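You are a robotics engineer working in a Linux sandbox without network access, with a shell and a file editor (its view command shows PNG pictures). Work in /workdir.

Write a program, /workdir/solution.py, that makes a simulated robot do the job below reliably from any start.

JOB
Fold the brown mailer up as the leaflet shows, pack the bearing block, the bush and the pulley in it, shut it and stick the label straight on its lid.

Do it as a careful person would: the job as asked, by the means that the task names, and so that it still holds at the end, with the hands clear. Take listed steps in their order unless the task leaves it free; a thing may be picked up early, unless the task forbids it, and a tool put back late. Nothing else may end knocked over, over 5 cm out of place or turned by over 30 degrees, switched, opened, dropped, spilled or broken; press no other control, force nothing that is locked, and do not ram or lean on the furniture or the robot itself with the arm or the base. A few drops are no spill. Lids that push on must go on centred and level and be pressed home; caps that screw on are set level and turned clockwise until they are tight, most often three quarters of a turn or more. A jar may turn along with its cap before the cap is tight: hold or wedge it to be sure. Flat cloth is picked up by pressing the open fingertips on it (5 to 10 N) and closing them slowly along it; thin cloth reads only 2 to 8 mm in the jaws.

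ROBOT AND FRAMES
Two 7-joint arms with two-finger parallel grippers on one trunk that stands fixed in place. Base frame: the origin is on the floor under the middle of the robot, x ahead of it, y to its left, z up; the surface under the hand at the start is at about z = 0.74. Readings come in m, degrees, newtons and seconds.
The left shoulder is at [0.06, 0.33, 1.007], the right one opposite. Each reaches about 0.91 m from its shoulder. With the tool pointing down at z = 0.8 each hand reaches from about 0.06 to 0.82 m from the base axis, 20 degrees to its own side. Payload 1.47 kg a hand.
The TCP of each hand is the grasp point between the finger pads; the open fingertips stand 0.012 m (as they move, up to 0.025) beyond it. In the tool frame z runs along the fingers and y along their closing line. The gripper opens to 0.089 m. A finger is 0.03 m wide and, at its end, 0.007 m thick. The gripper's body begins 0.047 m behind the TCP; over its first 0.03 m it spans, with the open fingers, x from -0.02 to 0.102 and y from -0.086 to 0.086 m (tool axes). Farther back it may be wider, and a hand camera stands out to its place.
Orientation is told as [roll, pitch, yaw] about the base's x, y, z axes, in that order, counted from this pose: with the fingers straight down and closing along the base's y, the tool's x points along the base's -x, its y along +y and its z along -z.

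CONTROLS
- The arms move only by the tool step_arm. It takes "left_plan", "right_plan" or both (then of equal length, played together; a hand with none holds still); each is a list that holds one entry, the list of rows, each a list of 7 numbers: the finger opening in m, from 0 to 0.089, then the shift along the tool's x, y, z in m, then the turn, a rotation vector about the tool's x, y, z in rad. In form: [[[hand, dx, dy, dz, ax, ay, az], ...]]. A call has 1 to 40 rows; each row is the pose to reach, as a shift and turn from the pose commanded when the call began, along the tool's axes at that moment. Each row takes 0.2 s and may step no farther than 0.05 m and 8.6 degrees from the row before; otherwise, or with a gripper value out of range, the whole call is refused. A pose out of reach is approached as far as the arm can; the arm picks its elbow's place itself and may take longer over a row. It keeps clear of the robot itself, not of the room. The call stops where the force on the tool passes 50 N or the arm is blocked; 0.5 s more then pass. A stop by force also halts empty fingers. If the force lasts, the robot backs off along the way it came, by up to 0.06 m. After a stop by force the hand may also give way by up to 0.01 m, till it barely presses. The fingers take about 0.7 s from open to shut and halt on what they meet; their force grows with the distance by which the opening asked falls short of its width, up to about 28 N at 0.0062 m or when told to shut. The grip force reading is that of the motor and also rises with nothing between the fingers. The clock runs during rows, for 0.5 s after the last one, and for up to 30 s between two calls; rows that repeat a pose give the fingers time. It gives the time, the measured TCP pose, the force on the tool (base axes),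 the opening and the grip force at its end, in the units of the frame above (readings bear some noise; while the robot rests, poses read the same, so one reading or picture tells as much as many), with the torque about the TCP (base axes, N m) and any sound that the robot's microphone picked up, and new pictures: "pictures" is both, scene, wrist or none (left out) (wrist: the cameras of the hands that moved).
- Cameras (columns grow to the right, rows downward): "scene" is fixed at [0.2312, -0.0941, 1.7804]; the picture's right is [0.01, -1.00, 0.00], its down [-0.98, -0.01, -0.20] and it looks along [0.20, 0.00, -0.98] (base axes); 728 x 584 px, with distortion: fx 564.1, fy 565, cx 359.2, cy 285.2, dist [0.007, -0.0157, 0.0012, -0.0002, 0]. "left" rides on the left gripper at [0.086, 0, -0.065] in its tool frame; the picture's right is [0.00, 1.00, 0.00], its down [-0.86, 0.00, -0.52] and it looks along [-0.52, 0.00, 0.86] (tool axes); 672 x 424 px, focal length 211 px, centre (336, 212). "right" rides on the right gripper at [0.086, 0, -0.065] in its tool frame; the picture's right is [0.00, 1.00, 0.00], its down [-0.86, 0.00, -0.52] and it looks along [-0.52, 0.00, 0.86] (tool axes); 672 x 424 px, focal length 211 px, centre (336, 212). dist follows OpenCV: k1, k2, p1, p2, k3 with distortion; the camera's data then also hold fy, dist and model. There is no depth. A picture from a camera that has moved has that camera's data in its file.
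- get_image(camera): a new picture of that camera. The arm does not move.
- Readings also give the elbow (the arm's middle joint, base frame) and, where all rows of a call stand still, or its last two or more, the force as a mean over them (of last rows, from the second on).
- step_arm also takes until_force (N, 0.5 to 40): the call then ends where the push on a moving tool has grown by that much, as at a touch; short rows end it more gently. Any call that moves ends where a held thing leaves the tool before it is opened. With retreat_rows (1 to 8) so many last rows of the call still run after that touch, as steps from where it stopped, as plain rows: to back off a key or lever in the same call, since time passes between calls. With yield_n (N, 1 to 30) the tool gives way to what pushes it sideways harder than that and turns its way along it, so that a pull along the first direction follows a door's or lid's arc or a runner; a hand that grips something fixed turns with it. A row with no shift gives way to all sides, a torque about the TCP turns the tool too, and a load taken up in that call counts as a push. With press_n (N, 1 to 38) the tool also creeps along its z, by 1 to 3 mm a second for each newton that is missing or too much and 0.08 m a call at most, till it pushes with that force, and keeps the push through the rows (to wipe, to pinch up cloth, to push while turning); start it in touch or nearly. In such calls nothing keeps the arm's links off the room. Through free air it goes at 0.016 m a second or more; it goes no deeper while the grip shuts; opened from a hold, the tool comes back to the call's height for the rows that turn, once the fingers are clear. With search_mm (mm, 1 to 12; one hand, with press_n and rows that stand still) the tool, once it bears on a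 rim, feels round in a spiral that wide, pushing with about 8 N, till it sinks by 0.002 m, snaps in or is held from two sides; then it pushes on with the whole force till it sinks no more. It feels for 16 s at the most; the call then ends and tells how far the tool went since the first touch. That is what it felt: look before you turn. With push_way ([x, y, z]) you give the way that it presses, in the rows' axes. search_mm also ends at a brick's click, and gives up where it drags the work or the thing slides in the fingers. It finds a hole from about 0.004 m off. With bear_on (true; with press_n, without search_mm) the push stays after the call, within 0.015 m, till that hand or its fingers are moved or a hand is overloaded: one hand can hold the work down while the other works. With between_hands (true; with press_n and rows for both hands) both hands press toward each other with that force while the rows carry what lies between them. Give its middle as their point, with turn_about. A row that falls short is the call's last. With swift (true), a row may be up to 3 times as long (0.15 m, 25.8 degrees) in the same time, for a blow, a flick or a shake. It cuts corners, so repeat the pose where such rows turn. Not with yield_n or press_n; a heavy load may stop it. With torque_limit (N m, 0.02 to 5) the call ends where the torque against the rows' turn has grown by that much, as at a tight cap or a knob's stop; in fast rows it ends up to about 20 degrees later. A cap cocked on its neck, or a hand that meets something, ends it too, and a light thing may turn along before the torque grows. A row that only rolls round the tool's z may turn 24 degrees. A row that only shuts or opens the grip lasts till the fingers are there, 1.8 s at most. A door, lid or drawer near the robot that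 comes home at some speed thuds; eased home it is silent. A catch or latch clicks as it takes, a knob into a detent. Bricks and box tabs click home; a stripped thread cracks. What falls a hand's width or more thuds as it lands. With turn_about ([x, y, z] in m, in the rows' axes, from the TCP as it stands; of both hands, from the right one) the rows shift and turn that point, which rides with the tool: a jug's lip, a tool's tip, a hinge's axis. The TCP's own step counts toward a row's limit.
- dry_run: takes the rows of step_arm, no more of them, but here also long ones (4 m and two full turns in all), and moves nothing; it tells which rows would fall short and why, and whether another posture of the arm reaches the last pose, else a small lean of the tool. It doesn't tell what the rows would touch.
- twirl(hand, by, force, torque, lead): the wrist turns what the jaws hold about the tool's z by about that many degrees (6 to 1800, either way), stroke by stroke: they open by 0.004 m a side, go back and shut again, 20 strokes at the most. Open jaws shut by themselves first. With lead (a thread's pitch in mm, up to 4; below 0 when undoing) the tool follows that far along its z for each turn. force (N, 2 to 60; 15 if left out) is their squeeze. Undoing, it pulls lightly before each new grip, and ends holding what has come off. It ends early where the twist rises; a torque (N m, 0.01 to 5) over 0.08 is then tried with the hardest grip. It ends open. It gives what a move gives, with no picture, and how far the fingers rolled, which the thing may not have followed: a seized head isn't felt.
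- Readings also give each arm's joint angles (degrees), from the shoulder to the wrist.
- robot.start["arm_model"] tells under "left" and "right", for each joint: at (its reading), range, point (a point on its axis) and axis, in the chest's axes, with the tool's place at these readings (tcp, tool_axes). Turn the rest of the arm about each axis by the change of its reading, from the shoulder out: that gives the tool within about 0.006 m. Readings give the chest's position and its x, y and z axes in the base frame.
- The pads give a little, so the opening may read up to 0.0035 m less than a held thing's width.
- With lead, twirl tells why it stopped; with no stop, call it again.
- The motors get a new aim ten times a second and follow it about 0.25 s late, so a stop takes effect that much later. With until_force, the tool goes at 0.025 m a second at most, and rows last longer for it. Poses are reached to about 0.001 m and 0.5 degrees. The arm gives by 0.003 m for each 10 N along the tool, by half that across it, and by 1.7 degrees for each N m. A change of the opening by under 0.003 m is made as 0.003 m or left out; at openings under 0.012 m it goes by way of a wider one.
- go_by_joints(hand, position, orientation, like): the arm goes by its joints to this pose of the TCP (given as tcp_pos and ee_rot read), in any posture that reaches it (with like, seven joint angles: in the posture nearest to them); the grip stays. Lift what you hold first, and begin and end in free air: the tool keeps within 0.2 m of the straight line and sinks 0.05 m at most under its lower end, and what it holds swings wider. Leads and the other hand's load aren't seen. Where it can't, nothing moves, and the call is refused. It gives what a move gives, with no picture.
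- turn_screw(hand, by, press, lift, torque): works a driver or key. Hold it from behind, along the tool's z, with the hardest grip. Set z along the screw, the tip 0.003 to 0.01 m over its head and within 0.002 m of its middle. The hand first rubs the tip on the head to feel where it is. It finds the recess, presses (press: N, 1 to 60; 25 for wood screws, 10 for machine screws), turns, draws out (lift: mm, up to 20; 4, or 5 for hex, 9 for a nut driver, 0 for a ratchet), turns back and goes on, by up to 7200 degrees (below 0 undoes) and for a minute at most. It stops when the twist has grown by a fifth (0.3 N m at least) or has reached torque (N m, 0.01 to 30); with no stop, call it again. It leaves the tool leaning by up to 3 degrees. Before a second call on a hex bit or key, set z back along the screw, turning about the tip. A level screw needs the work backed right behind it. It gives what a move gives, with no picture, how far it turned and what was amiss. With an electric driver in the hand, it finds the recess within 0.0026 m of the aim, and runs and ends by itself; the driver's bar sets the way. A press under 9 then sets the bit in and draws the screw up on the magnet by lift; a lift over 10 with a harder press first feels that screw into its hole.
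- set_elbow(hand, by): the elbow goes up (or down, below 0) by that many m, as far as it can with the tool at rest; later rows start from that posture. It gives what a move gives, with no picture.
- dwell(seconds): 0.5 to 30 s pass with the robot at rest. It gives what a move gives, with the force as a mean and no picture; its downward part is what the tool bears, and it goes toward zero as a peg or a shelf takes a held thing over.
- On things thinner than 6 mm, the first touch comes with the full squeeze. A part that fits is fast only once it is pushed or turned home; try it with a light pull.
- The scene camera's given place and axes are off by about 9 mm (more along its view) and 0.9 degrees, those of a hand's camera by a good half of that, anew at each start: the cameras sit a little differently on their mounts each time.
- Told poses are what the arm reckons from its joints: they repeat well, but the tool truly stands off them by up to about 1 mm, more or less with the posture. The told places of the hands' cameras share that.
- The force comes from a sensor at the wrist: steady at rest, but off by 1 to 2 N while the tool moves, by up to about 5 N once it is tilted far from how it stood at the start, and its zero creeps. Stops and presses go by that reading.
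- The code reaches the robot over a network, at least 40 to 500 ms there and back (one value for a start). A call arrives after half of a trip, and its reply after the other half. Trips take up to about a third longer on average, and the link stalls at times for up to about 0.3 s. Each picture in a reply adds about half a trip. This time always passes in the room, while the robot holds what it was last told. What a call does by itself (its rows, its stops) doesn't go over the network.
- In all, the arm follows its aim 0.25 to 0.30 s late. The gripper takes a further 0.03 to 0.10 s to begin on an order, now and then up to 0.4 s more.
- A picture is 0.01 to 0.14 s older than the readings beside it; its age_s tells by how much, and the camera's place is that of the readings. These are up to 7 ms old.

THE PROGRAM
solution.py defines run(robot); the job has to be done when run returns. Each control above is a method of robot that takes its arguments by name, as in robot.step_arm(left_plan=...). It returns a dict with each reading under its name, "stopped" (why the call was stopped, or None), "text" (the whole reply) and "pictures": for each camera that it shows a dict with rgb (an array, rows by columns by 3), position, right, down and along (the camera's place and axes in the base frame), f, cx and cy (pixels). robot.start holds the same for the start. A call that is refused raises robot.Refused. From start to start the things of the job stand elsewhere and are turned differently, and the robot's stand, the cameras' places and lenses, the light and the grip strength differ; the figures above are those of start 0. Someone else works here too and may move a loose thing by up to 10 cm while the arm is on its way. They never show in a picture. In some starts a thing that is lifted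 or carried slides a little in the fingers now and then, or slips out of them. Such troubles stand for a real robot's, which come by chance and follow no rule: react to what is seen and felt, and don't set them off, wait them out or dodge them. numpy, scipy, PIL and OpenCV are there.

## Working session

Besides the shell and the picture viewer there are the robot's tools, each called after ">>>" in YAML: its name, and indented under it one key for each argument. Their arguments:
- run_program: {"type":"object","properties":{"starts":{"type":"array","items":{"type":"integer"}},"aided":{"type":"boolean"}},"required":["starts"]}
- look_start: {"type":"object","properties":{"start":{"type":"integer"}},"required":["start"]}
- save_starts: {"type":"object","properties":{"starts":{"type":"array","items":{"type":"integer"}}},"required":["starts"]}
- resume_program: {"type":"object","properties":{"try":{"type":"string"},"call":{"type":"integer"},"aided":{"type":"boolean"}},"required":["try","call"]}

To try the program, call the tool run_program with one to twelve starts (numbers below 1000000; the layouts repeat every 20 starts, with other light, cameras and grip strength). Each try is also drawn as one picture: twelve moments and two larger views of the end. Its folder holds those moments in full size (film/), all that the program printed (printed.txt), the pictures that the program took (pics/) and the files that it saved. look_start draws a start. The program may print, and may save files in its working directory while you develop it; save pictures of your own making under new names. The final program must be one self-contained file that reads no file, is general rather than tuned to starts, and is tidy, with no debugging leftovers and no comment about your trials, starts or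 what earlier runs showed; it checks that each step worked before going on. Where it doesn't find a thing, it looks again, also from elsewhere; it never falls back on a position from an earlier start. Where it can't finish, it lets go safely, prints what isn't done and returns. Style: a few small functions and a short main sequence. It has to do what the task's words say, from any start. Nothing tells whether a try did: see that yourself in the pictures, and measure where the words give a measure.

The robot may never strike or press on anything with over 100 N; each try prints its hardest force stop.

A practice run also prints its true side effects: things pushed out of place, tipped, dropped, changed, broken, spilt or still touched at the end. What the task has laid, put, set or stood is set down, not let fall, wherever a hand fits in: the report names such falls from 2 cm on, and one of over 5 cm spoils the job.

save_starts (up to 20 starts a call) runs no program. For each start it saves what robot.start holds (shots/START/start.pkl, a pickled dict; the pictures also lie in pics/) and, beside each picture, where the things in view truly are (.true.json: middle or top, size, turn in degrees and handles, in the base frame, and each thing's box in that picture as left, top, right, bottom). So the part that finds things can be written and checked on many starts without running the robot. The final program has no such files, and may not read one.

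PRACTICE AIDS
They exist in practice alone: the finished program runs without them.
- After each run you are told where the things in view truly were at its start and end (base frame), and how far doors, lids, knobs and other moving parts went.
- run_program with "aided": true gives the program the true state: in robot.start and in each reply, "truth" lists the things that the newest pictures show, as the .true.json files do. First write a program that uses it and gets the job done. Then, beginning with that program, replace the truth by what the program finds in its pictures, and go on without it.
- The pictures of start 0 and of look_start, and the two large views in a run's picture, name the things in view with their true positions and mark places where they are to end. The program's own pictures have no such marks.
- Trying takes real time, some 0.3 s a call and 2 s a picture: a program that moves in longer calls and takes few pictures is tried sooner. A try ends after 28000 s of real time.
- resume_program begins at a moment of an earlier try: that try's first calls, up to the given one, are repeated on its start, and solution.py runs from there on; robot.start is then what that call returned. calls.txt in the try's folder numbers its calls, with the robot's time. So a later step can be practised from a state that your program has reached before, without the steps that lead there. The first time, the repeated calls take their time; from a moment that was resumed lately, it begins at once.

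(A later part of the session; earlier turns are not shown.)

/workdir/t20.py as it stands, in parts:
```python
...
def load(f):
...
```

>>> run_program:
  starts: [99,104,105,109,111,112,120]

```text
start 99: the program ran to its end; ended at 868 s after 412 calls; force stops 0; side effects: none; picture: runs/177_start99/film.png
truly, at the start (base frame, m): brown mailer middle [0.647, -0.042, 0.741], turned 120.0 degrees; bearing block middle [0.566, 0.269, 0.748], turned 114.0 degrees; brown mailer inside top [0.644, -0.044, 0.743], turned 120.0 degrees; bush middle [0.539, 0.378, 0.748], turned 115.0 degrees; pulley middle [0.692, 0.226, 0.748], turned -62.0 degrees; label middle [0.595, -0.381, 0.815], turned -84.0 degrees; brown mailer tuck flap middle [0.431, -0.166, 0.741], turned to -0.0 degrees (shut 90.0, open 0.0); brown mailer lid middle [0.5, -0.126, 0.741], turned to -0.0 degrees (shut 90.0, open 0.0); brown mailer right inner wall middle [0.548, 0.131, 0.741], turned to 0.0 degrees (shut 90.0, open 0.0); brown mailer left lid wing middle [0.555, -0.222, 0.741], turned to 0.0 degrees (shut 90.0, open 0.0); brown mailer right lid wing middle [0.445, -0.03, 0.741], turned to 0.0 degrees (shut 90.0, open 0.0); brown mailer right wall top middle [0.565, 0.101, 0.741], turned to 0.0 degrees (shut 90.0, open 0.0); brown mailer back wall middle [0.573, -0.084, 0.741], turned to -0.0 degrees (shut 90.0, open 0.0); brown mailer right back ear middle [0.515, 0.019, 0.741], turned to 0.0 degrees (shut 90.0, open 0.0); brown mailer right outer wall middle [0.583, 0.071, 0.741], turned to -0.0 degrees (shut 90.0, open 0.0); brown mailer left back ear middle [0.633, -0.187, 0.741], turned to 0.0 degrees (shut 90.0, open 0.0)
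truly, at the end (base frame, m): label middle [0.542, 0.023, 0.804], turned -86.0 degrees; brown mailer left wall top middle [0.547, -0.092, 0.805], turned to 86.7 degrees (shut 90.0, open 0.0); brown mailer right wall top middle [0.537, 0.098, 0.805], turned to 85.4 degrees (shut 90.0, open 0.0); brown mailer left outer wall middle [0.547, -0.095, 0.773], turned to 89.6 degrees (shut 90.0, open 0.0); brown mailer right outer wall middle [0.537, 0.102, 0.773], turned to 89.6 degrees (shut 90.0, open 0.0); brown mailer left lid wing middle [0.545, -0.083, 0.779], turned to 91.5 degrees (shut 90.0, open 0.0); brown mailer left inner wall middle [0.547, -0.088, 0.774], turned to 92.7 degrees (shut 90.0, open 0.0); brown mailer right lid wing middle [0.536, 0.09, 0.779], turned to 91.4 degrees (shut 90.0, open 0.0); brown mailer right inner wall middle [0.537, 0.095, 0.774], turned to 93.9 degrees (shut 90.0, open 0.0); brown mailer lid middle [0.542, 0.003, 0.802], turned to 91.3 degrees (shut 90.0, open 0.0); label feeder middle [0.645, -0.376, 0.777], turned -84.0 degrees; brown mailer front wall middle [0.596, 0.006, 0.773], turned to 89.2 degrees (shut 90.0, open 0.0); brown mailer back wall middle [0.489, 0.001, 0.773], turned to 91.2 degrees (shut 90.0, open 0.0)
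truly, parts that move: brown mailer tuck flap turns from 90 (shut) to 0 (open) degrees: -0 at the start, -0.3 to 117.7 on the way, 88.3 at the end; brown mailer lid turns from 90 (shut) to 0 (open) degrees: -0 at the start, -9.3 to 91.3 on the way, 91.3 at the end; brown mailer right inner wall turns from 90 (shut) to 0 (open) degrees: 0 at the start, 0 to 128.4 on the way, 93.9 at the end; brown mailer left lid wing turns from 90 (shut) to 0 (open) degrees: 0 at the start, -8.5 to 172 on the way, 91.5 at the end; brown mailer right lid wing turns from 90 (shut) to 0 (open) degrees: 0 at the start, 0 to 172 on the way, 91.4 at the end; brown mailer right wall top turns from 90 (shut) to 0 (open) degrees: 0 at the start, 0 to 87.9 on the way, 85.4 at the end; brown mailer back wall turns from 90 (shut) to 0 (open) degrees: -0 at the start, -0 to 144.2 on the way, 91.2 at the end; brown mailer right back ear turns from 90 (shut) to 0 (open) degrees: 0 at the start, -18.3 to 164.1 on the way, 89.5 at the end
The mailer is folded, packed, shut and labelled.

start 104: the program ran to its end; ended at 853 s after 445 calls; force stops 0; side effects: none; picture: runs/177_start104/film.png
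truly, at the start (base frame, m): brown mailer middle [0.403, 0.135, 0.741], turned -104.0 degrees; bearing block middle [0.618, 0.259, 0.748], turned -12.0 degrees; brown mailer inside top [0.407, 0.134, 0.743], turned -104.0 degrees; bush middle [0.514, 0.471, 0.748], turned -173.0 degrees; pulley middle [0.353, 0.366, 0.748], turned 162.0 degrees; label middle [0.559, -0.231, 0.815], turned -73.0 degrees; brown mailer right back ear middle [0.457, -0.001, 0.741], turned to 0.0 degrees (shut 90.0, open 0.0); brown mailer back wall middle [0.487, 0.114, 0.741], turned to -0.0 degrees (shut 90.0, open 0.0); brown mailer right lid wing middle [0.542, -0.013, 0.741], turned to 0.0 degrees (shut 90.0, open 0.0); brown mailer right outer wall middle [0.373, 0.008, 0.741], turned to -0.0 degrees (shut 90.0, open 0.0); brown mailer right wall top middle [0.364, -0.025, 0.741], turned to 0.0 degrees (shut 90.0, open 0.0); brown mailer lid middle [0.568, 0.095, 0.741], turned to -0.0 degrees (shut 90.0, open 0.0); brown mailer right inner wall middle [0.356, -0.059, 0.741], turned to 0.0 degrees (shut 90.0, open 0.0); brown mailer left inner wall middle [0.451, 0.328, 0.741], turned to 0.0 degrees (shut 90.0, open 0.0); brown mailer right front ear middle [0.294, 0.039, 0.741], turned to -0.0 degrees (shut 90.0, open 0.0); brown mailer left wall top middle [0.443, 0.295, 0.741], turned to 0.0 degrees (shut 90.0, open 0.0)
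truly, at the end (base frame, m): label middle [0.467, 0.189, 0.804], turned -88.0 degrees; brown mailer right wall top middle [0.464, 0.268, 0.805], turned to 86.0 degrees (shut 90.0, open 0.0); brown mailer right outer wall middle [0.464, 0.272, 0.773], turned to 89.6 degrees (shut 90.0, open 0.0); brown mailer right lid wing middle [0.463, 0.26, 0.779], turned to 90.9 degrees (shut 90.0, open 0.0); brown mailer right inner wall middle [0.464, 0.265, 0.774], turned to 93.3 degrees (shut 90.0, open 0.0); brown mailer left wall top middle [0.472, 0.078, 0.805], turned to 86.9 degrees (shut 90.0, open 0.0); brown mailer left outer wall middle [0.472, 0.075, 0.773], turned to 89.6 degrees (shut 90.0, open 0.0); brown mailer left lid wing middle [0.471, 0.087, 0.779], turned to 91.3 degrees (shut 90.0, open 0.0); brown mailer left inner wall middle [0.472, 0.082, 0.774], turned to 92.4 degrees (shut 90.0, open 0.0); brown mailer lid middle [0.468, 0.173, 0.802], turned to 91.3 degrees (shut 90.0, open 0.0); brown mailer front wall middle [0.522, 0.176, 0.773], turned to 89.2 degrees (shut 90.0, open 0.0); brown mailer back wall middle [0.415, 0.171, 0.773], turned to 91.2 degrees (shut 90.0, open 0.0); label feeder middle [0.607, -0.217, 0.777], turned -73.0 degrees
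truly, parts that move: brown mailer right back ear turns from 90 (shut) to 0 (open) degrees: 0 at the start, -13.4 to 165 on the way, 89.5 at the end; brown mailer back wall turns from 90 (shut) to 0 (open) degrees: -0 at the start, -0 to 142.5 on the way, 91.2 at the end; brown mailer right lid wing turns from 90 (shut) to 0 (open) degrees: 0 at the start, 0 to 172 on the way, 90.9 at the end; brown mailer right outer wall turns from 90 (shut) to 0 (open) degrees: -0 at the start, -0.1 to 90.4 on the way, 89.6 at the end; brown mailer right wall top turns from 90 (shut) to 0 (open) degrees: 0 at the start, -0.8 to 87.9 on the way, 86 at the end; brown mailer lid turns from 90 (shut) to 0 (open) degrees: -0 at the start, -6.9 to 91.4 on the way, 91.3 at the end; brown mailer right inner wall turns from 90 (shut) to 0 (open) degrees: 0 at the start, -0.4 to 129.2 on the way, 93.3 at the end; brown mailer left inner wall turns from 90 (shut) to 0 (open) degrees: 0 at the start, 0 to 132.6 on the way, 92.4 at the end
The mailer is folded, packed, shut and labelled.

start 105: the program ran to its end; ended at 892 s after 426 calls; force stops 0; side effects: none; picture: runs/177_start105/film.png
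truly, at the start (base frame, m): brown mailer middle [0.485, -0.012, 0.741], turned -73.0 degrees; bearing block middle [0.387, 0.309, 0.748], turned -117.0 degrees; brown mailer inside top [0.489, -0.011, 0.743], turned -73.0 degrees; bush middle [0.554, 0.287, 0.748], turned 137.0 degrees; pulley middle [0.643, 0.234, 0.748], turned -88.0 degrees; label middle [0.573, -0.361, 0.815], turned -52.0 degrees; brown mailer left inner wall middle [0.427, 0.178, 0.741], turned to 0.0 degrees (shut 90.0, open 0.0); brown mailer left wall top middle [0.437, 0.145, 0.741], turned to 0.0 degrees (shut 90.0, open 0.0); brown mailer right front ear middle [0.439, -0.15, 0.741], turned to -0.0 degrees (shut 90.0, open 0.0); brown mailer left outer wall middle [0.447, 0.112, 0.741], turned to -0.0 degrees (shut 90.0, open 0.0); brown mailer right outer wall middle [0.523, -0.137, 0.741], turned to -0.0 degrees (shut 90.0, open 0.0); brown mailer left front ear middle [0.37, 0.077, 0.741], turned to -0.0 degrees (shut 90.0, open 0.0); brown mailer right wall top middle [0.533, -0.17, 0.741], turned to 0.0 degrees (shut 90.0, open 0.0); brown mailer left back ear middle [0.531, 0.126, 0.741], turned to 0.0 degrees (shut 90.0, open 0.0); brown mailer right inner wall middle [0.543, -0.203, 0.741], turned to 0.0 degrees (shut 90.0, open 0.0); brown mailer front wall middle [0.403, -0.037, 0.741], turned to 0.0 degrees (shut 90.0, open 0.0)
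truly, at the end (base frame, m): label middle [0.464, 0.091, 0.804], turned -88.0 degrees; brown mailer left wall top middle [0.468, -0.022, 0.805], turned to 86.8 degrees (shut 90.0, open 0.0); brown mailer right wall top middle [0.463, 0.168, 0.805], turned to 86.2 degrees (shut 90.0, open 0.0); brown mailer left outer wall middle [0.468, -0.025, 0.773], turned to 89.6 degrees (shut 90.0, open 0.0); brown mailer right outer wall middle [0.463, 0.172, 0.773], turned to 89.6 degrees (shut 90.0, open 0.0); brown mailer left lid wing middle [0.467, -0.013, 0.779], turned to 91.5 degrees (shut 90.0, open 0.0); brown mailer left inner wall middle [0.468, -0.018, 0.774], turned to 92.5 degrees (shut 90.0, open 0.0); brown mailer right lid wing middle [0.462, 0.159, 0.779], turned to 91.9 degrees (shut 90.0, open 0.0); brown mailer right inner wall middle [0.463, 0.165, 0.774], turned to 93.2 degrees (shut 90.0, open 0.0); brown mailer lid middle [0.465, 0.073, 0.802], turned to 91.3 degrees (shut 90.0, open 0.0); brown mailer front wall middle [0.52, 0.075, 0.773], turned to 89.2 degrees (shut 90.0, open 0.0); brown mailer back wall middle [0.412, 0.072, 0.773], turned to 91.2 degrees (shut 90.0, open 0.0); label feeder middle [0.612, -0.33, 0.777], turned -52.0 degrees; leaflet middle [0.931, -0.093, 0.873], turned -87.0 degrees
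truly, parts that move: brown mailer left inner wall turns from 90 (shut) to 0 (open) degrees: 0 at the start, 0 to 132.3 on the way, 92.5 at the end; brown mailer left wall top turns from 90 (shut) to 0 (open) degrees: 0 at the start, -0.6 to 90.9 on the way, 86.8 at the end; brown mailer right front ear turns from 90 (shut) to 0 (open) degrees: -0 at the start, -1 to 164 on the way, 89.5 at the end; brown mailer left outer wall turns from 90 (shut) to 0 (open) degrees: -0 at the start, -0.9 to 90.4 on the way, 89.6 at the end; brown mailer right outer wall turns from 90 (shut) to 0 (open) degrees: -0 at the start, -0 to 90.4 on the way, 89.6 at the end; brown mailer left front ear turns from 90 (shut) to 0 (open) degrees: -0 at the start, -8.7 to 162.1 on the way, 89.5 at the end; brown mailer right wall top turns from 90 (shut) to 0 (open) degrees: 0 at the start, -0.4 to 87.8 on the way, 86.2 at the end; brown mailer left back ear turns from 90 (shut) to 0 (open) degrees: 0 at the start, -17.1 to 166.8 on the way, 89.5 at the end
The mailer is folded, packed, shut and labelled.

start 109: the program ran to its end; ended at 887 s after 423 calls; force stops 0; side effects: none; picture: runs/177_start109/film.png
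truly, at the start (base frame, m): brown mailer middle [0.481, -0.018, 0.741], turned 7.0 degrees; bearing block middle [0.335, 0.265, 0.748], turned -49.0 degrees; brown mailer inside top [0.48, -0.014, 0.743], turned 7.0 degrees; bush middle [0.349, 0.418, 0.748], turned -90.0 degrees; pulley middle [0.576, 0.288, 0.748], turned -41.0 degrees; label middle [0.31, -0.227, 0.815], turned -118.0 degrees; brown mailer front wall middle [0.491, -0.103, 0.741], turned to 0.0 degrees (shut 90.0, open 0.0); brown mailer left front ear middle [0.373, -0.116, 0.741], turned to -0.0 degrees (shut 90.0, open 0.0); brown mailer left outer wall middle [0.352, -0.033, 0.741], turned to -0.0 degrees (shut 90.0, open 0.0); brown mailer back wall middle [0.47, 0.067, 0.741], turned to -0.0 degrees (shut 90.0, open 0.0); brown mailer left wall top middle [0.317, -0.038, 0.741], turned to 0.0 degrees (shut 90.0, open 0.0); brown mailer left back ear middle [0.353, 0.051, 0.741], turned to 0.0 degrees (shut 90.0, open 0.0); brown mailer right front ear middle [0.609, -0.087, 0.741], turned to -0.0 degrees (shut 90.0, open 0.0); brown mailer right outer wall middle [0.61, -0.002, 0.741], turned to -0.0 degrees (shut 90.0, open 0.0); brown mailer left inner wall middle [0.283, -0.042, 0.741], turned to 0.0 degrees (shut 90.0, open 0.0); brown mailer right back ear middle [0.589, 0.08, 0.741], turned to 0.0 degrees (shut 90.0, open 0.0)
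truly, at the end (base frame, m): label middle [0.462, 0.174, 0.804], turned -89.0 degrees; brown mailer right wall top middle [0.46, 0.252, 0.805], turned to 86.1 degrees (shut 90.0, open 0.0); brown mailer left wall top middle [0.466, 0.061, 0.805], turned to 85.6 degrees (shut 90.0, open 0.0); brown mailer right outer wall middle [0.46, 0.255, 0.773], turned to 89.6 degrees (shut 90.0, open 0.0); brown mailer right lid wing middle [0.459, 0.243, 0.779], turned to 91.4 degrees (shut 90.0, open 0.0); brown mailer right inner wall middle [0.46, 0.248, 0.774], turned to 93.3 degrees (shut 90.0, open 0.0); brown mailer left outer wall middle [0.466, 0.058, 0.773], turned to 89.6 degrees (shut 90.0, open 0.0); brown mailer left lid wing middle [0.464, 0.07, 0.779], turned to 91.5 degrees (shut 90.0, open 0.0); brown mailer left inner wall middle [0.465, 0.065, 0.774], turned to 93.7 degrees (shut 90.0, open 0.0); brown mailer lid middle [0.463, 0.157, 0.802], turned to 91.3 degrees (shut 90.0, open 0.0); brown mailer front wall middle [0.517, 0.158, 0.773], turned to 89.2 degrees (shut 90.0, open 0.0); brown mailer back wall middle [0.41, 0.155, 0.773], turned to 91.2 degrees (shut 90.0, open 0.0); label feeder middle [0.354, -0.25, 0.777], turned -118.0 degrees; leaflet middle [0.848, 0.0, 0.873], turned -102.0 degrees
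truly, parts that move: brown mailer front wall turns from 90 (shut) to 0 (open) degrees: 0 at the start, 0 to 140.5 on the way, 89.2 at the end; brown mailer left front ear turns from 90 (shut) to 0 (open) degrees: -0 at the start, -8.4 to 160.8 on the way, 89.5 at the end; brown mailer left outer wall turns from 90 (shut) to 0 (open) degrees: -0 at the start, -1 to 90.5 on the way, 89.6 at the end; brown mailer back wall turns from 90 (shut) to 0 (open) degrees: -0 at the start, -0 to 143.6 on the way, 91.2 at the end; brown mailer left wall top turns from 90 (shut) to 0 (open) degrees: 0 at the start, -0.6 to 87.4 on the way, 85.6 at the end; brown mailer left back ear turns from 90 (shut) to 0 (open) degrees: 0 at the start, -16.8 to 165.4 on the way, 89.5 at the end; brown mailer right front ear turns from 90 (shut) to 0 (open) degrees: -0 at the start, -1 to 163.6 on the way, 89.5 at the end; brown mailer right outer wall turns from 90 (shut) to 0 (open) degrees: -0 at the start, -0.2 to 90.4 on the way, 89.6 at the end
The mailer is folded, packed, shut and labelled.

start 111: the program ran to its end; ended at 1029 s after 493 calls; force stops 0; side effects: none; picture: runs/177_start111/film.png
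truly, at the start (base frame, m): brown mailer middle [0.422, 0.001, 0.741], turned -145.0 degrees; bearing block middle [0.544, 0.202, 0.748], turned 149.0 degrees; brown mailer inside top [0.424, -0.002, 0.743], turned -145.0 degrees; bush middle [0.281, 0.262, 0.748], turned -123.0 degrees; pulley middle [0.616, 0.336, 0.748], turned -85.0 degrees; label middle [0.469, -0.401, 0.815], turned -66.0 degrees; brown mailer right lid wing middle [0.43, -0.201, 0.741], turned to 0.0 degrees (shut 90.0, open 0.0); brown mailer right back ear middle [0.374, -0.136, 0.741], turned to 0.0 degrees (shut 90.0, open 0.0); brown mailer back wall middle [0.471, -0.069, 0.741], turned to -0.0 degrees (shut 90.0, open 0.0); brown mailer lid middle [0.52, -0.137, 0.741], turned to -0.0 degrees (shut 90.0, open 0.0); brown mailer left front ear middle [0.47, 0.139, 0.741], turned to -0.0 degrees (shut 90.0, open 0.0); brown mailer tuck flap middle [0.566, -0.202, 0.741], turned to -0.0 degrees (shut 90.0, open 0.0); brown mailer right outer wall middle [0.316, -0.074, 0.741], turned to -0.0 degrees (shut 90.0, open 0.0); brown mailer left inner wall middle [0.585, 0.116, 0.741], turned to 0.0 degrees (shut 90.0, open 0.0); brown mailer right wall top middle [0.287, -0.094, 0.741], turned to 0.0 degrees (shut 90.0, open 0.0); brown mailer left wall top middle [0.557, 0.097, 0.741], turned to 0.0 degrees (shut 90.0, open 0.0)
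truly, at the end (base frame, m): label middle [0.47, 0.033, 0.804], turned -89.0 degrees; brown mailer left wall top middle [0.47, -0.082, 0.805], turned to 87.8 degrees (shut 90.0, open 0.0); brown mailer right wall top middle [0.467, 0.109, 0.804], turned to 92.7 degrees (shut 90.0, open 0.0); brown mailer left outer wall middle [0.47, -0.085, 0.773], turned to 89.6 degrees (shut 90.0, open 0.0); brown mailer right outer wall middle [0.467, 0.112, 0.773], turned to 89.6 degrees (shut 90.0, open 0.0); brown mailer left lid wing middle [0.469, -0.073, 0.779], turned to 91.7 degrees (shut 90.0, open 0.0); brown mailer right lid wing middle [0.466, 0.1, 0.779], turned to 91.9 degrees (shut 90.0, open 0.0); brown mailer left inner wall middle [0.47, -0.078, 0.774], turned to 91.5 degrees (shut 90.0, open 0.0); brown mailer right inner wall middle [0.467, 0.105, 0.773], turned to 86.7 degrees (shut 90.0, open 0.0); brown mailer lid middle [0.468, 0.013, 0.802], turned to 91.3 degrees (shut 90.0, open 0.0); label feeder middle [0.515, -0.38, 0.777], turned -66.0 degrees; brown mailer front wall middle [0.523, 0.014, 0.773], turned to 89.2 degrees (shut 90.0, open 0.0); brown mailer back wall middle [0.415, 0.013, 0.773], turned to 91.2 degrees (shut 90.0, open 0.0); leaflet middle [0.779, -0.034, 0.873], turned -74.0 degrees
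truly, parts that move: brown mailer right lid wing turns from 90 (shut) to 0 (open) degrees: 0 at the start, 0 to 172 on the way, 91.9 at the end; brown mailer right back ear turns from 90 (shut) to 0 (open) degrees: 0 at the start, -14.5 to 165.1 on the way, 89.5 at the end; brown mailer back wall turns from 90 (shut) to 0 (open) degrees: -0 at the start, -0 to 143 on the way, 91.2 at the end; brown mailer lid turns from 90 (shut) to 0 (open) degrees: -0 at the start, -7.1 to 91.4 on the way, 91.3 at the end; brown mailer left front ear turns from 90 (shut) to 0 (open) degrees: -0 at the start, -7.8 to 162 on the way, 89.5 at the end; brown mailer tuck flap turns from 90 (shut) to 0 (open) degrees: -0 at the start, -0 to 117.5 on the way, 88.3 at the end; brown mailer right outer wall turns from 90 (shut) to 0 (open) degrees: -0 at the start, -0.1 to 90.4 on the way, 89.6 at the end; brown mailer left inner wall turns from 90 (shut) to 0 (open) degrees: 0 at the start, 0 to 134.3 on the way, 91.5 at the end
pack the bearing block: it slipped out
pack the bearing block: it slipped out
pack the pulley: it slipped out
The mailer is folded, packed, shut and labelled.

start 112: the program ran to its end; ended at 921 s after 432 calls; force stops 0; side effects: none; picture: runs/177_start112/film.png
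truly, at the start (base frame, m): brown mailer middle [0.482, -0.031, 0.741], turned -120.0 degrees; bearing block middle [0.622, 0.339, 0.748], turned 115.0 degrees; brown mailer inside top [0.485, -0.033, 0.743], turned -120.0 degrees; bush middle [0.578, 0.217, 0.748], turned 62.0 degrees; pulley middle [0.433, 0.304, 0.748], turned -125.0 degrees; label middle [0.448, -0.394, 0.815], turned -55.0 degrees; brown mailer left inner wall middle [0.581, 0.142, 0.741], turned to 0.0 degrees (shut 90.0, open 0.0); brown mailer left wall top middle [0.564, 0.112, 0.741], turned to 0.0 degrees (shut 90.0, open 0.0); brown mailer right outer wall middle [0.417, -0.144, 0.741], turned to -0.0 degrees (shut 90.0, open 0.0); brown mailer right wall top middle [0.4, -0.174, 0.741], turned to 0.0 degrees (shut 90.0, open 0.0); brown mailer right back ear middle [0.496, -0.176, 0.741], turned to 0.0 degrees (shut 90.0, open 0.0); brown mailer right inner wall middle [0.383, -0.204, 0.741], turned to 0.0 degrees (shut 90.0, open 0.0); brown mailer left outer wall middle [0.546, 0.082, 0.741], turned to -0.0 degrees (shut 90.0, open 0.0); brown mailer left front ear middle [0.468, 0.114, 0.741], turned to -0.0 degrees (shut 90.0, open 0.0); brown mailer right front ear middle [0.35, -0.092, 0.741], turned to -0.0 degrees (shut 90.0, open 0.0); brown mailer back wall middle [0.556, -0.073, 0.741], turned to -0.0 degrees (shut 90.0, open 0.0)
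truly, at the end (base frame, m): label middle [0.47, 0.043, 0.804], turned -90.0 degrees; brown mailer right wall top middle [0.469, 0.12, 0.805], turned to 85.7 degrees (shut 90.0, open 0.0); brown mailer left wall top middle [0.471, -0.07, 0.805], turned to 86.9 degrees (shut 90.0, open 0.0); brown mailer right outer wall middle [0.469, 0.123, 0.773], turned to 89.6 degrees (shut 90.0, open 0.0); brown mailer left outer wall middle [0.471, -0.074, 0.773], turned to 89.6 degrees (shut 90.0, open 0.0); brown mailer right lid wing middle [0.468, 0.111, 0.779], turned to 91.3 degrees (shut 90.0, open 0.0); brown mailer left lid wing middle [0.47, -0.061, 0.779], turned to 91.6 degrees (shut 90.0, open 0.0); brown mailer right inner wall middle [0.469, 0.116, 0.774], turned to 93.6 degrees (shut 90.0, open 0.0); brown mailer left inner wall middle [0.471, -0.067, 0.774], turned to 92.4 degrees (shut 90.0, open 0.0); brown mailer lid middle [0.47, 0.025, 0.802], turned to 91.4 degrees (shut 90.0, open 0.0); label feeder middle [0.489, -0.365, 0.777], turned -55.0 degrees; brown mailer front wall middle [0.524, 0.025, 0.773], turned to 89.2 degrees (shut 90.0, open 0.0); brown mailer back wall middle [0.417, 0.024, 0.773], turned to 91.2 degrees (shut 90.0, open 0.0)
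truly, parts that move: brown mailer left inner wall turns from 90 (shut) to 0 (open) degrees: 0 at the start, 0 to 135.3 on the way, 92.4 at the end; brown mailer left wall top turns from 90 (shut) to 0 (open) degrees: 0 at the start, -0.6 to 92.9 on the way, 86.9 at the end; brown mailer right outer wall turns from 90 (shut) to 0 (open) degrees: -0 at the start, -1.2 to 90.4 on the way, 89.6 at the end; brown mailer right wall top turns from 90 (shut) to 0 (open) degrees: 0 at the start, 0 to 88.6 on the way, 85.7 at the end; brown mailer right back ear turns from 90 (shut) to 0 (open) degrees: 0 at the start, -14.1 to 164.1 on the way, 89.5 at the end; brown mailer right inner wall turns from 90 (shut) to 0 (open) degrees: 0 at the start, 0 to 130.9 on the way, 93.6 at the end; brown mailer left outer wall turns from 90 (shut) to 0 (open) degrees: -0 at the start, -0.1 to 90.4 on the way, 89.6 at the end; brown mailer left front ear turns from 90 (shut) to 0 (open) degrees: -0 at the start, -7.3 to 163.9 on the way, 89.5 at the end
The mailer is folded, packed, shut and labelled.

start 120: the program ran to its end; ended at 968 s after 451 calls; force stops 0; side effects: none; picture: runs/177_start120/film.png
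truly, at the start (base frame, m): brown mailer middle [0.572, -0.073, 0.741], turned 42.0 degrees; bearing block middle [0.329, 0.185, 0.748], turned -83.0 degrees; brown mailer inside top [0.57, -0.07, 0.743], turned 42.0 degrees; bush middle [0.418, 0.24, 0.748], turned 10.0 degrees; pulley middle [0.518, 0.296, 0.748], turned -79.0 degrees; label middle [0.547, -0.437, 0.815], turned -103.0 degrees; brown mailer left wall top middle [0.449, -0.182, 0.741], turned to 0.0 degrees (shut 90.0, open 0.0); brown mailer left inner wall middle [0.423, -0.205, 0.741], turned to 0.0 degrees (shut 90.0, open 0.0); brown mailer left front ear middle [0.539, -0.214, 0.741], turned to -0.0 degrees (shut 90.0, open 0.0); brown mailer left outer wall middle [0.475, -0.159, 0.741], turned to -0.0 degrees (shut 90.0, open 0.0); brown mailer left back ear middle [0.428, -0.089, 0.741], turned to 0.0 degrees (shut 90.0, open 0.0); brown mailer front wall middle [0.629, -0.136, 0.741], turned to 0.0 degrees (shut 90.0, open 0.0); brown mailer tuck flap middle [0.406, 0.114, 0.741], turned to -0.0 degrees (shut 90.0, open 0.0); label feeder middle [0.596, -0.449, 0.777], turned -103.0 degrees; brown mailer right lid wing middle [0.542, 0.127, 0.741], turned to 0.0 degrees (shut 90.0, open 0.0); brown mailer back wall middle [0.515, -0.009, 0.741], turned to -0.0 degrees (shut 90.0, open 0.0)
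truly, at the end (base frame, m): label middle [0.468, 0.012, 0.804], turned -89.0 degrees; brown mailer left wall top middle [0.468, -0.102, 0.804], turned to 91.4 degrees (shut 90.0, open 0.0); brown mailer right wall top middle [0.467, 0.088, 0.805], turned to 87.9 degrees (shut 90.0, open 0.0); brown mailer left outer wall middle [0.468, -0.106, 0.773], turned to 89.6 degrees (shut 90.0, open 0.0); brown mailer right outer wall middle [0.467, 0.091, 0.773], turned to 89.6 degrees (shut 90.0, open 0.0); brown mailer left lid wing middle [0.467, -0.093, 0.779], turned to 91.9 degrees (shut 90.0, open 0.0); brown mailer right lid wing middle [0.466, 0.079, 0.779], turned to 91.4 degrees (shut 90.0, open 0.0); brown mailer left inner wall middle [0.468, -0.099, 0.773], turned to 87.9 degrees (shut 90.0, open 0.0); brown mailer right inner wall middle [0.467, 0.084, 0.774], turned to 91.4 degrees (shut 90.0, open 0.0); brown mailer lid middle [0.467, -0.007, 0.802], turned to 91.3 degrees (shut 90.0, open 0.0); brown mailer front wall middle [0.522, -0.007, 0.773], turned to 89.2 degrees (shut 90.0, open 0.0); brown mailer back wall middle [0.414, -0.008, 0.773], turned to 91.2 degrees (shut 90.0, open 0.0); label feeder middle [0.596, -0.449, 0.777], turned -103.0 degrees; leaflet middle [0.879, -0.03, 0.873], turned -87.0 degrees
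truly, parts that move: brown mailer left wall top turns from 90 (shut) to 0 (open) degrees: 0 at the start, -0.5 to 98.1 on the way, 91.4 at the end; brown mailer left inner wall turns from 90 (shut) to 0 (open) degrees: 0 at the start, -0.4 to 109.4 on the way, 87.9 at the end; brown mailer left front ear turns from 90 (shut) to 0 (open) degrees: -0 at the start, -8.9 to 161.1 on the way, 89.5 at the end; brown mailer left outer wall turns from 90 (shut) to 0 (open) degrees: -0 at the start, -1.4 to 89.9 on the way, 89.6 at the end; brown mailer left back ear turns from 90 (shut) to 0 (open) degrees: 0 at the start, -17.2 to 166.1 on the way, 89.5 at the end; brown mailer front wall turns from 90 (shut) to 0 (open) degrees: 0 at the start, 0 to 140.7 on the way, 89.2 at the end; brown mailer tuck flap turns from 90 (shut) to 0 (open) degrees: -0 at the start, -0 to 117.4 on the way, 88.2 at the end; brown mailer right lid wing turns from 90 (shut) to 0 (open) degrees: 0 at the start, -0.4 to 172 on the way, 91.4 at the end
set the bush aside: it slipped out
The mailer is folded, packed, shut and labelled.
```

```bash
cd /workdir; cat > t60.py <<'E'
import sys, glob, json, numpy as np, cv2
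from PIL import Image, ImageDraw
# last left-hand picture taken from above the open mailer (the final packing check), and the last picture of the try
rows = []
for d in sys.argv[1:]:
    pics = sorted(glob.glob(d + '/pics/*_left.png')); best = None
    end = np.array(json.load(open(pics[-1][:-3] + 'json'))['position'])
    for p in pics[len(pics) // 2:]:
        j = json.load(open(p[:-3] + 'json')); im = np.array(Image.open(p).convert('RGB')).astype(int)[130:400, 230:440]
        red = ((im[..., 0] > 1.9 * im[..., 1]) & (im[..., 0] > 60)).sum()
        if red > 40 and abs(j['position'][2] - end[2]) < 0.015 and 0.08 < end[1] - j['position'][1] < 0.2: best = p
    ims = [Image.open(p).convert('RGB').crop((236, 150, 436, 380)) for p in (best, pics[-1])]
    col = Image.new('RGB', (200, 460)); col.paste(ims[0], (0, 0)); col.paste(ims[1], (0, 230))
    ImageDraw.Draw(col).text((3, 3), d.split('_')[-1] + ' ' + best[-12:-9], fill='red'); rows.append(col)
W = Image.new('RGB', (200 * len(rows), 460))
for i, c in enumerate(rows): W.paste(c, (200 * i, 0))
W.save('pics/a.png')
E
python3 t60.py runs/177_start*
```

```text
(no output)
```

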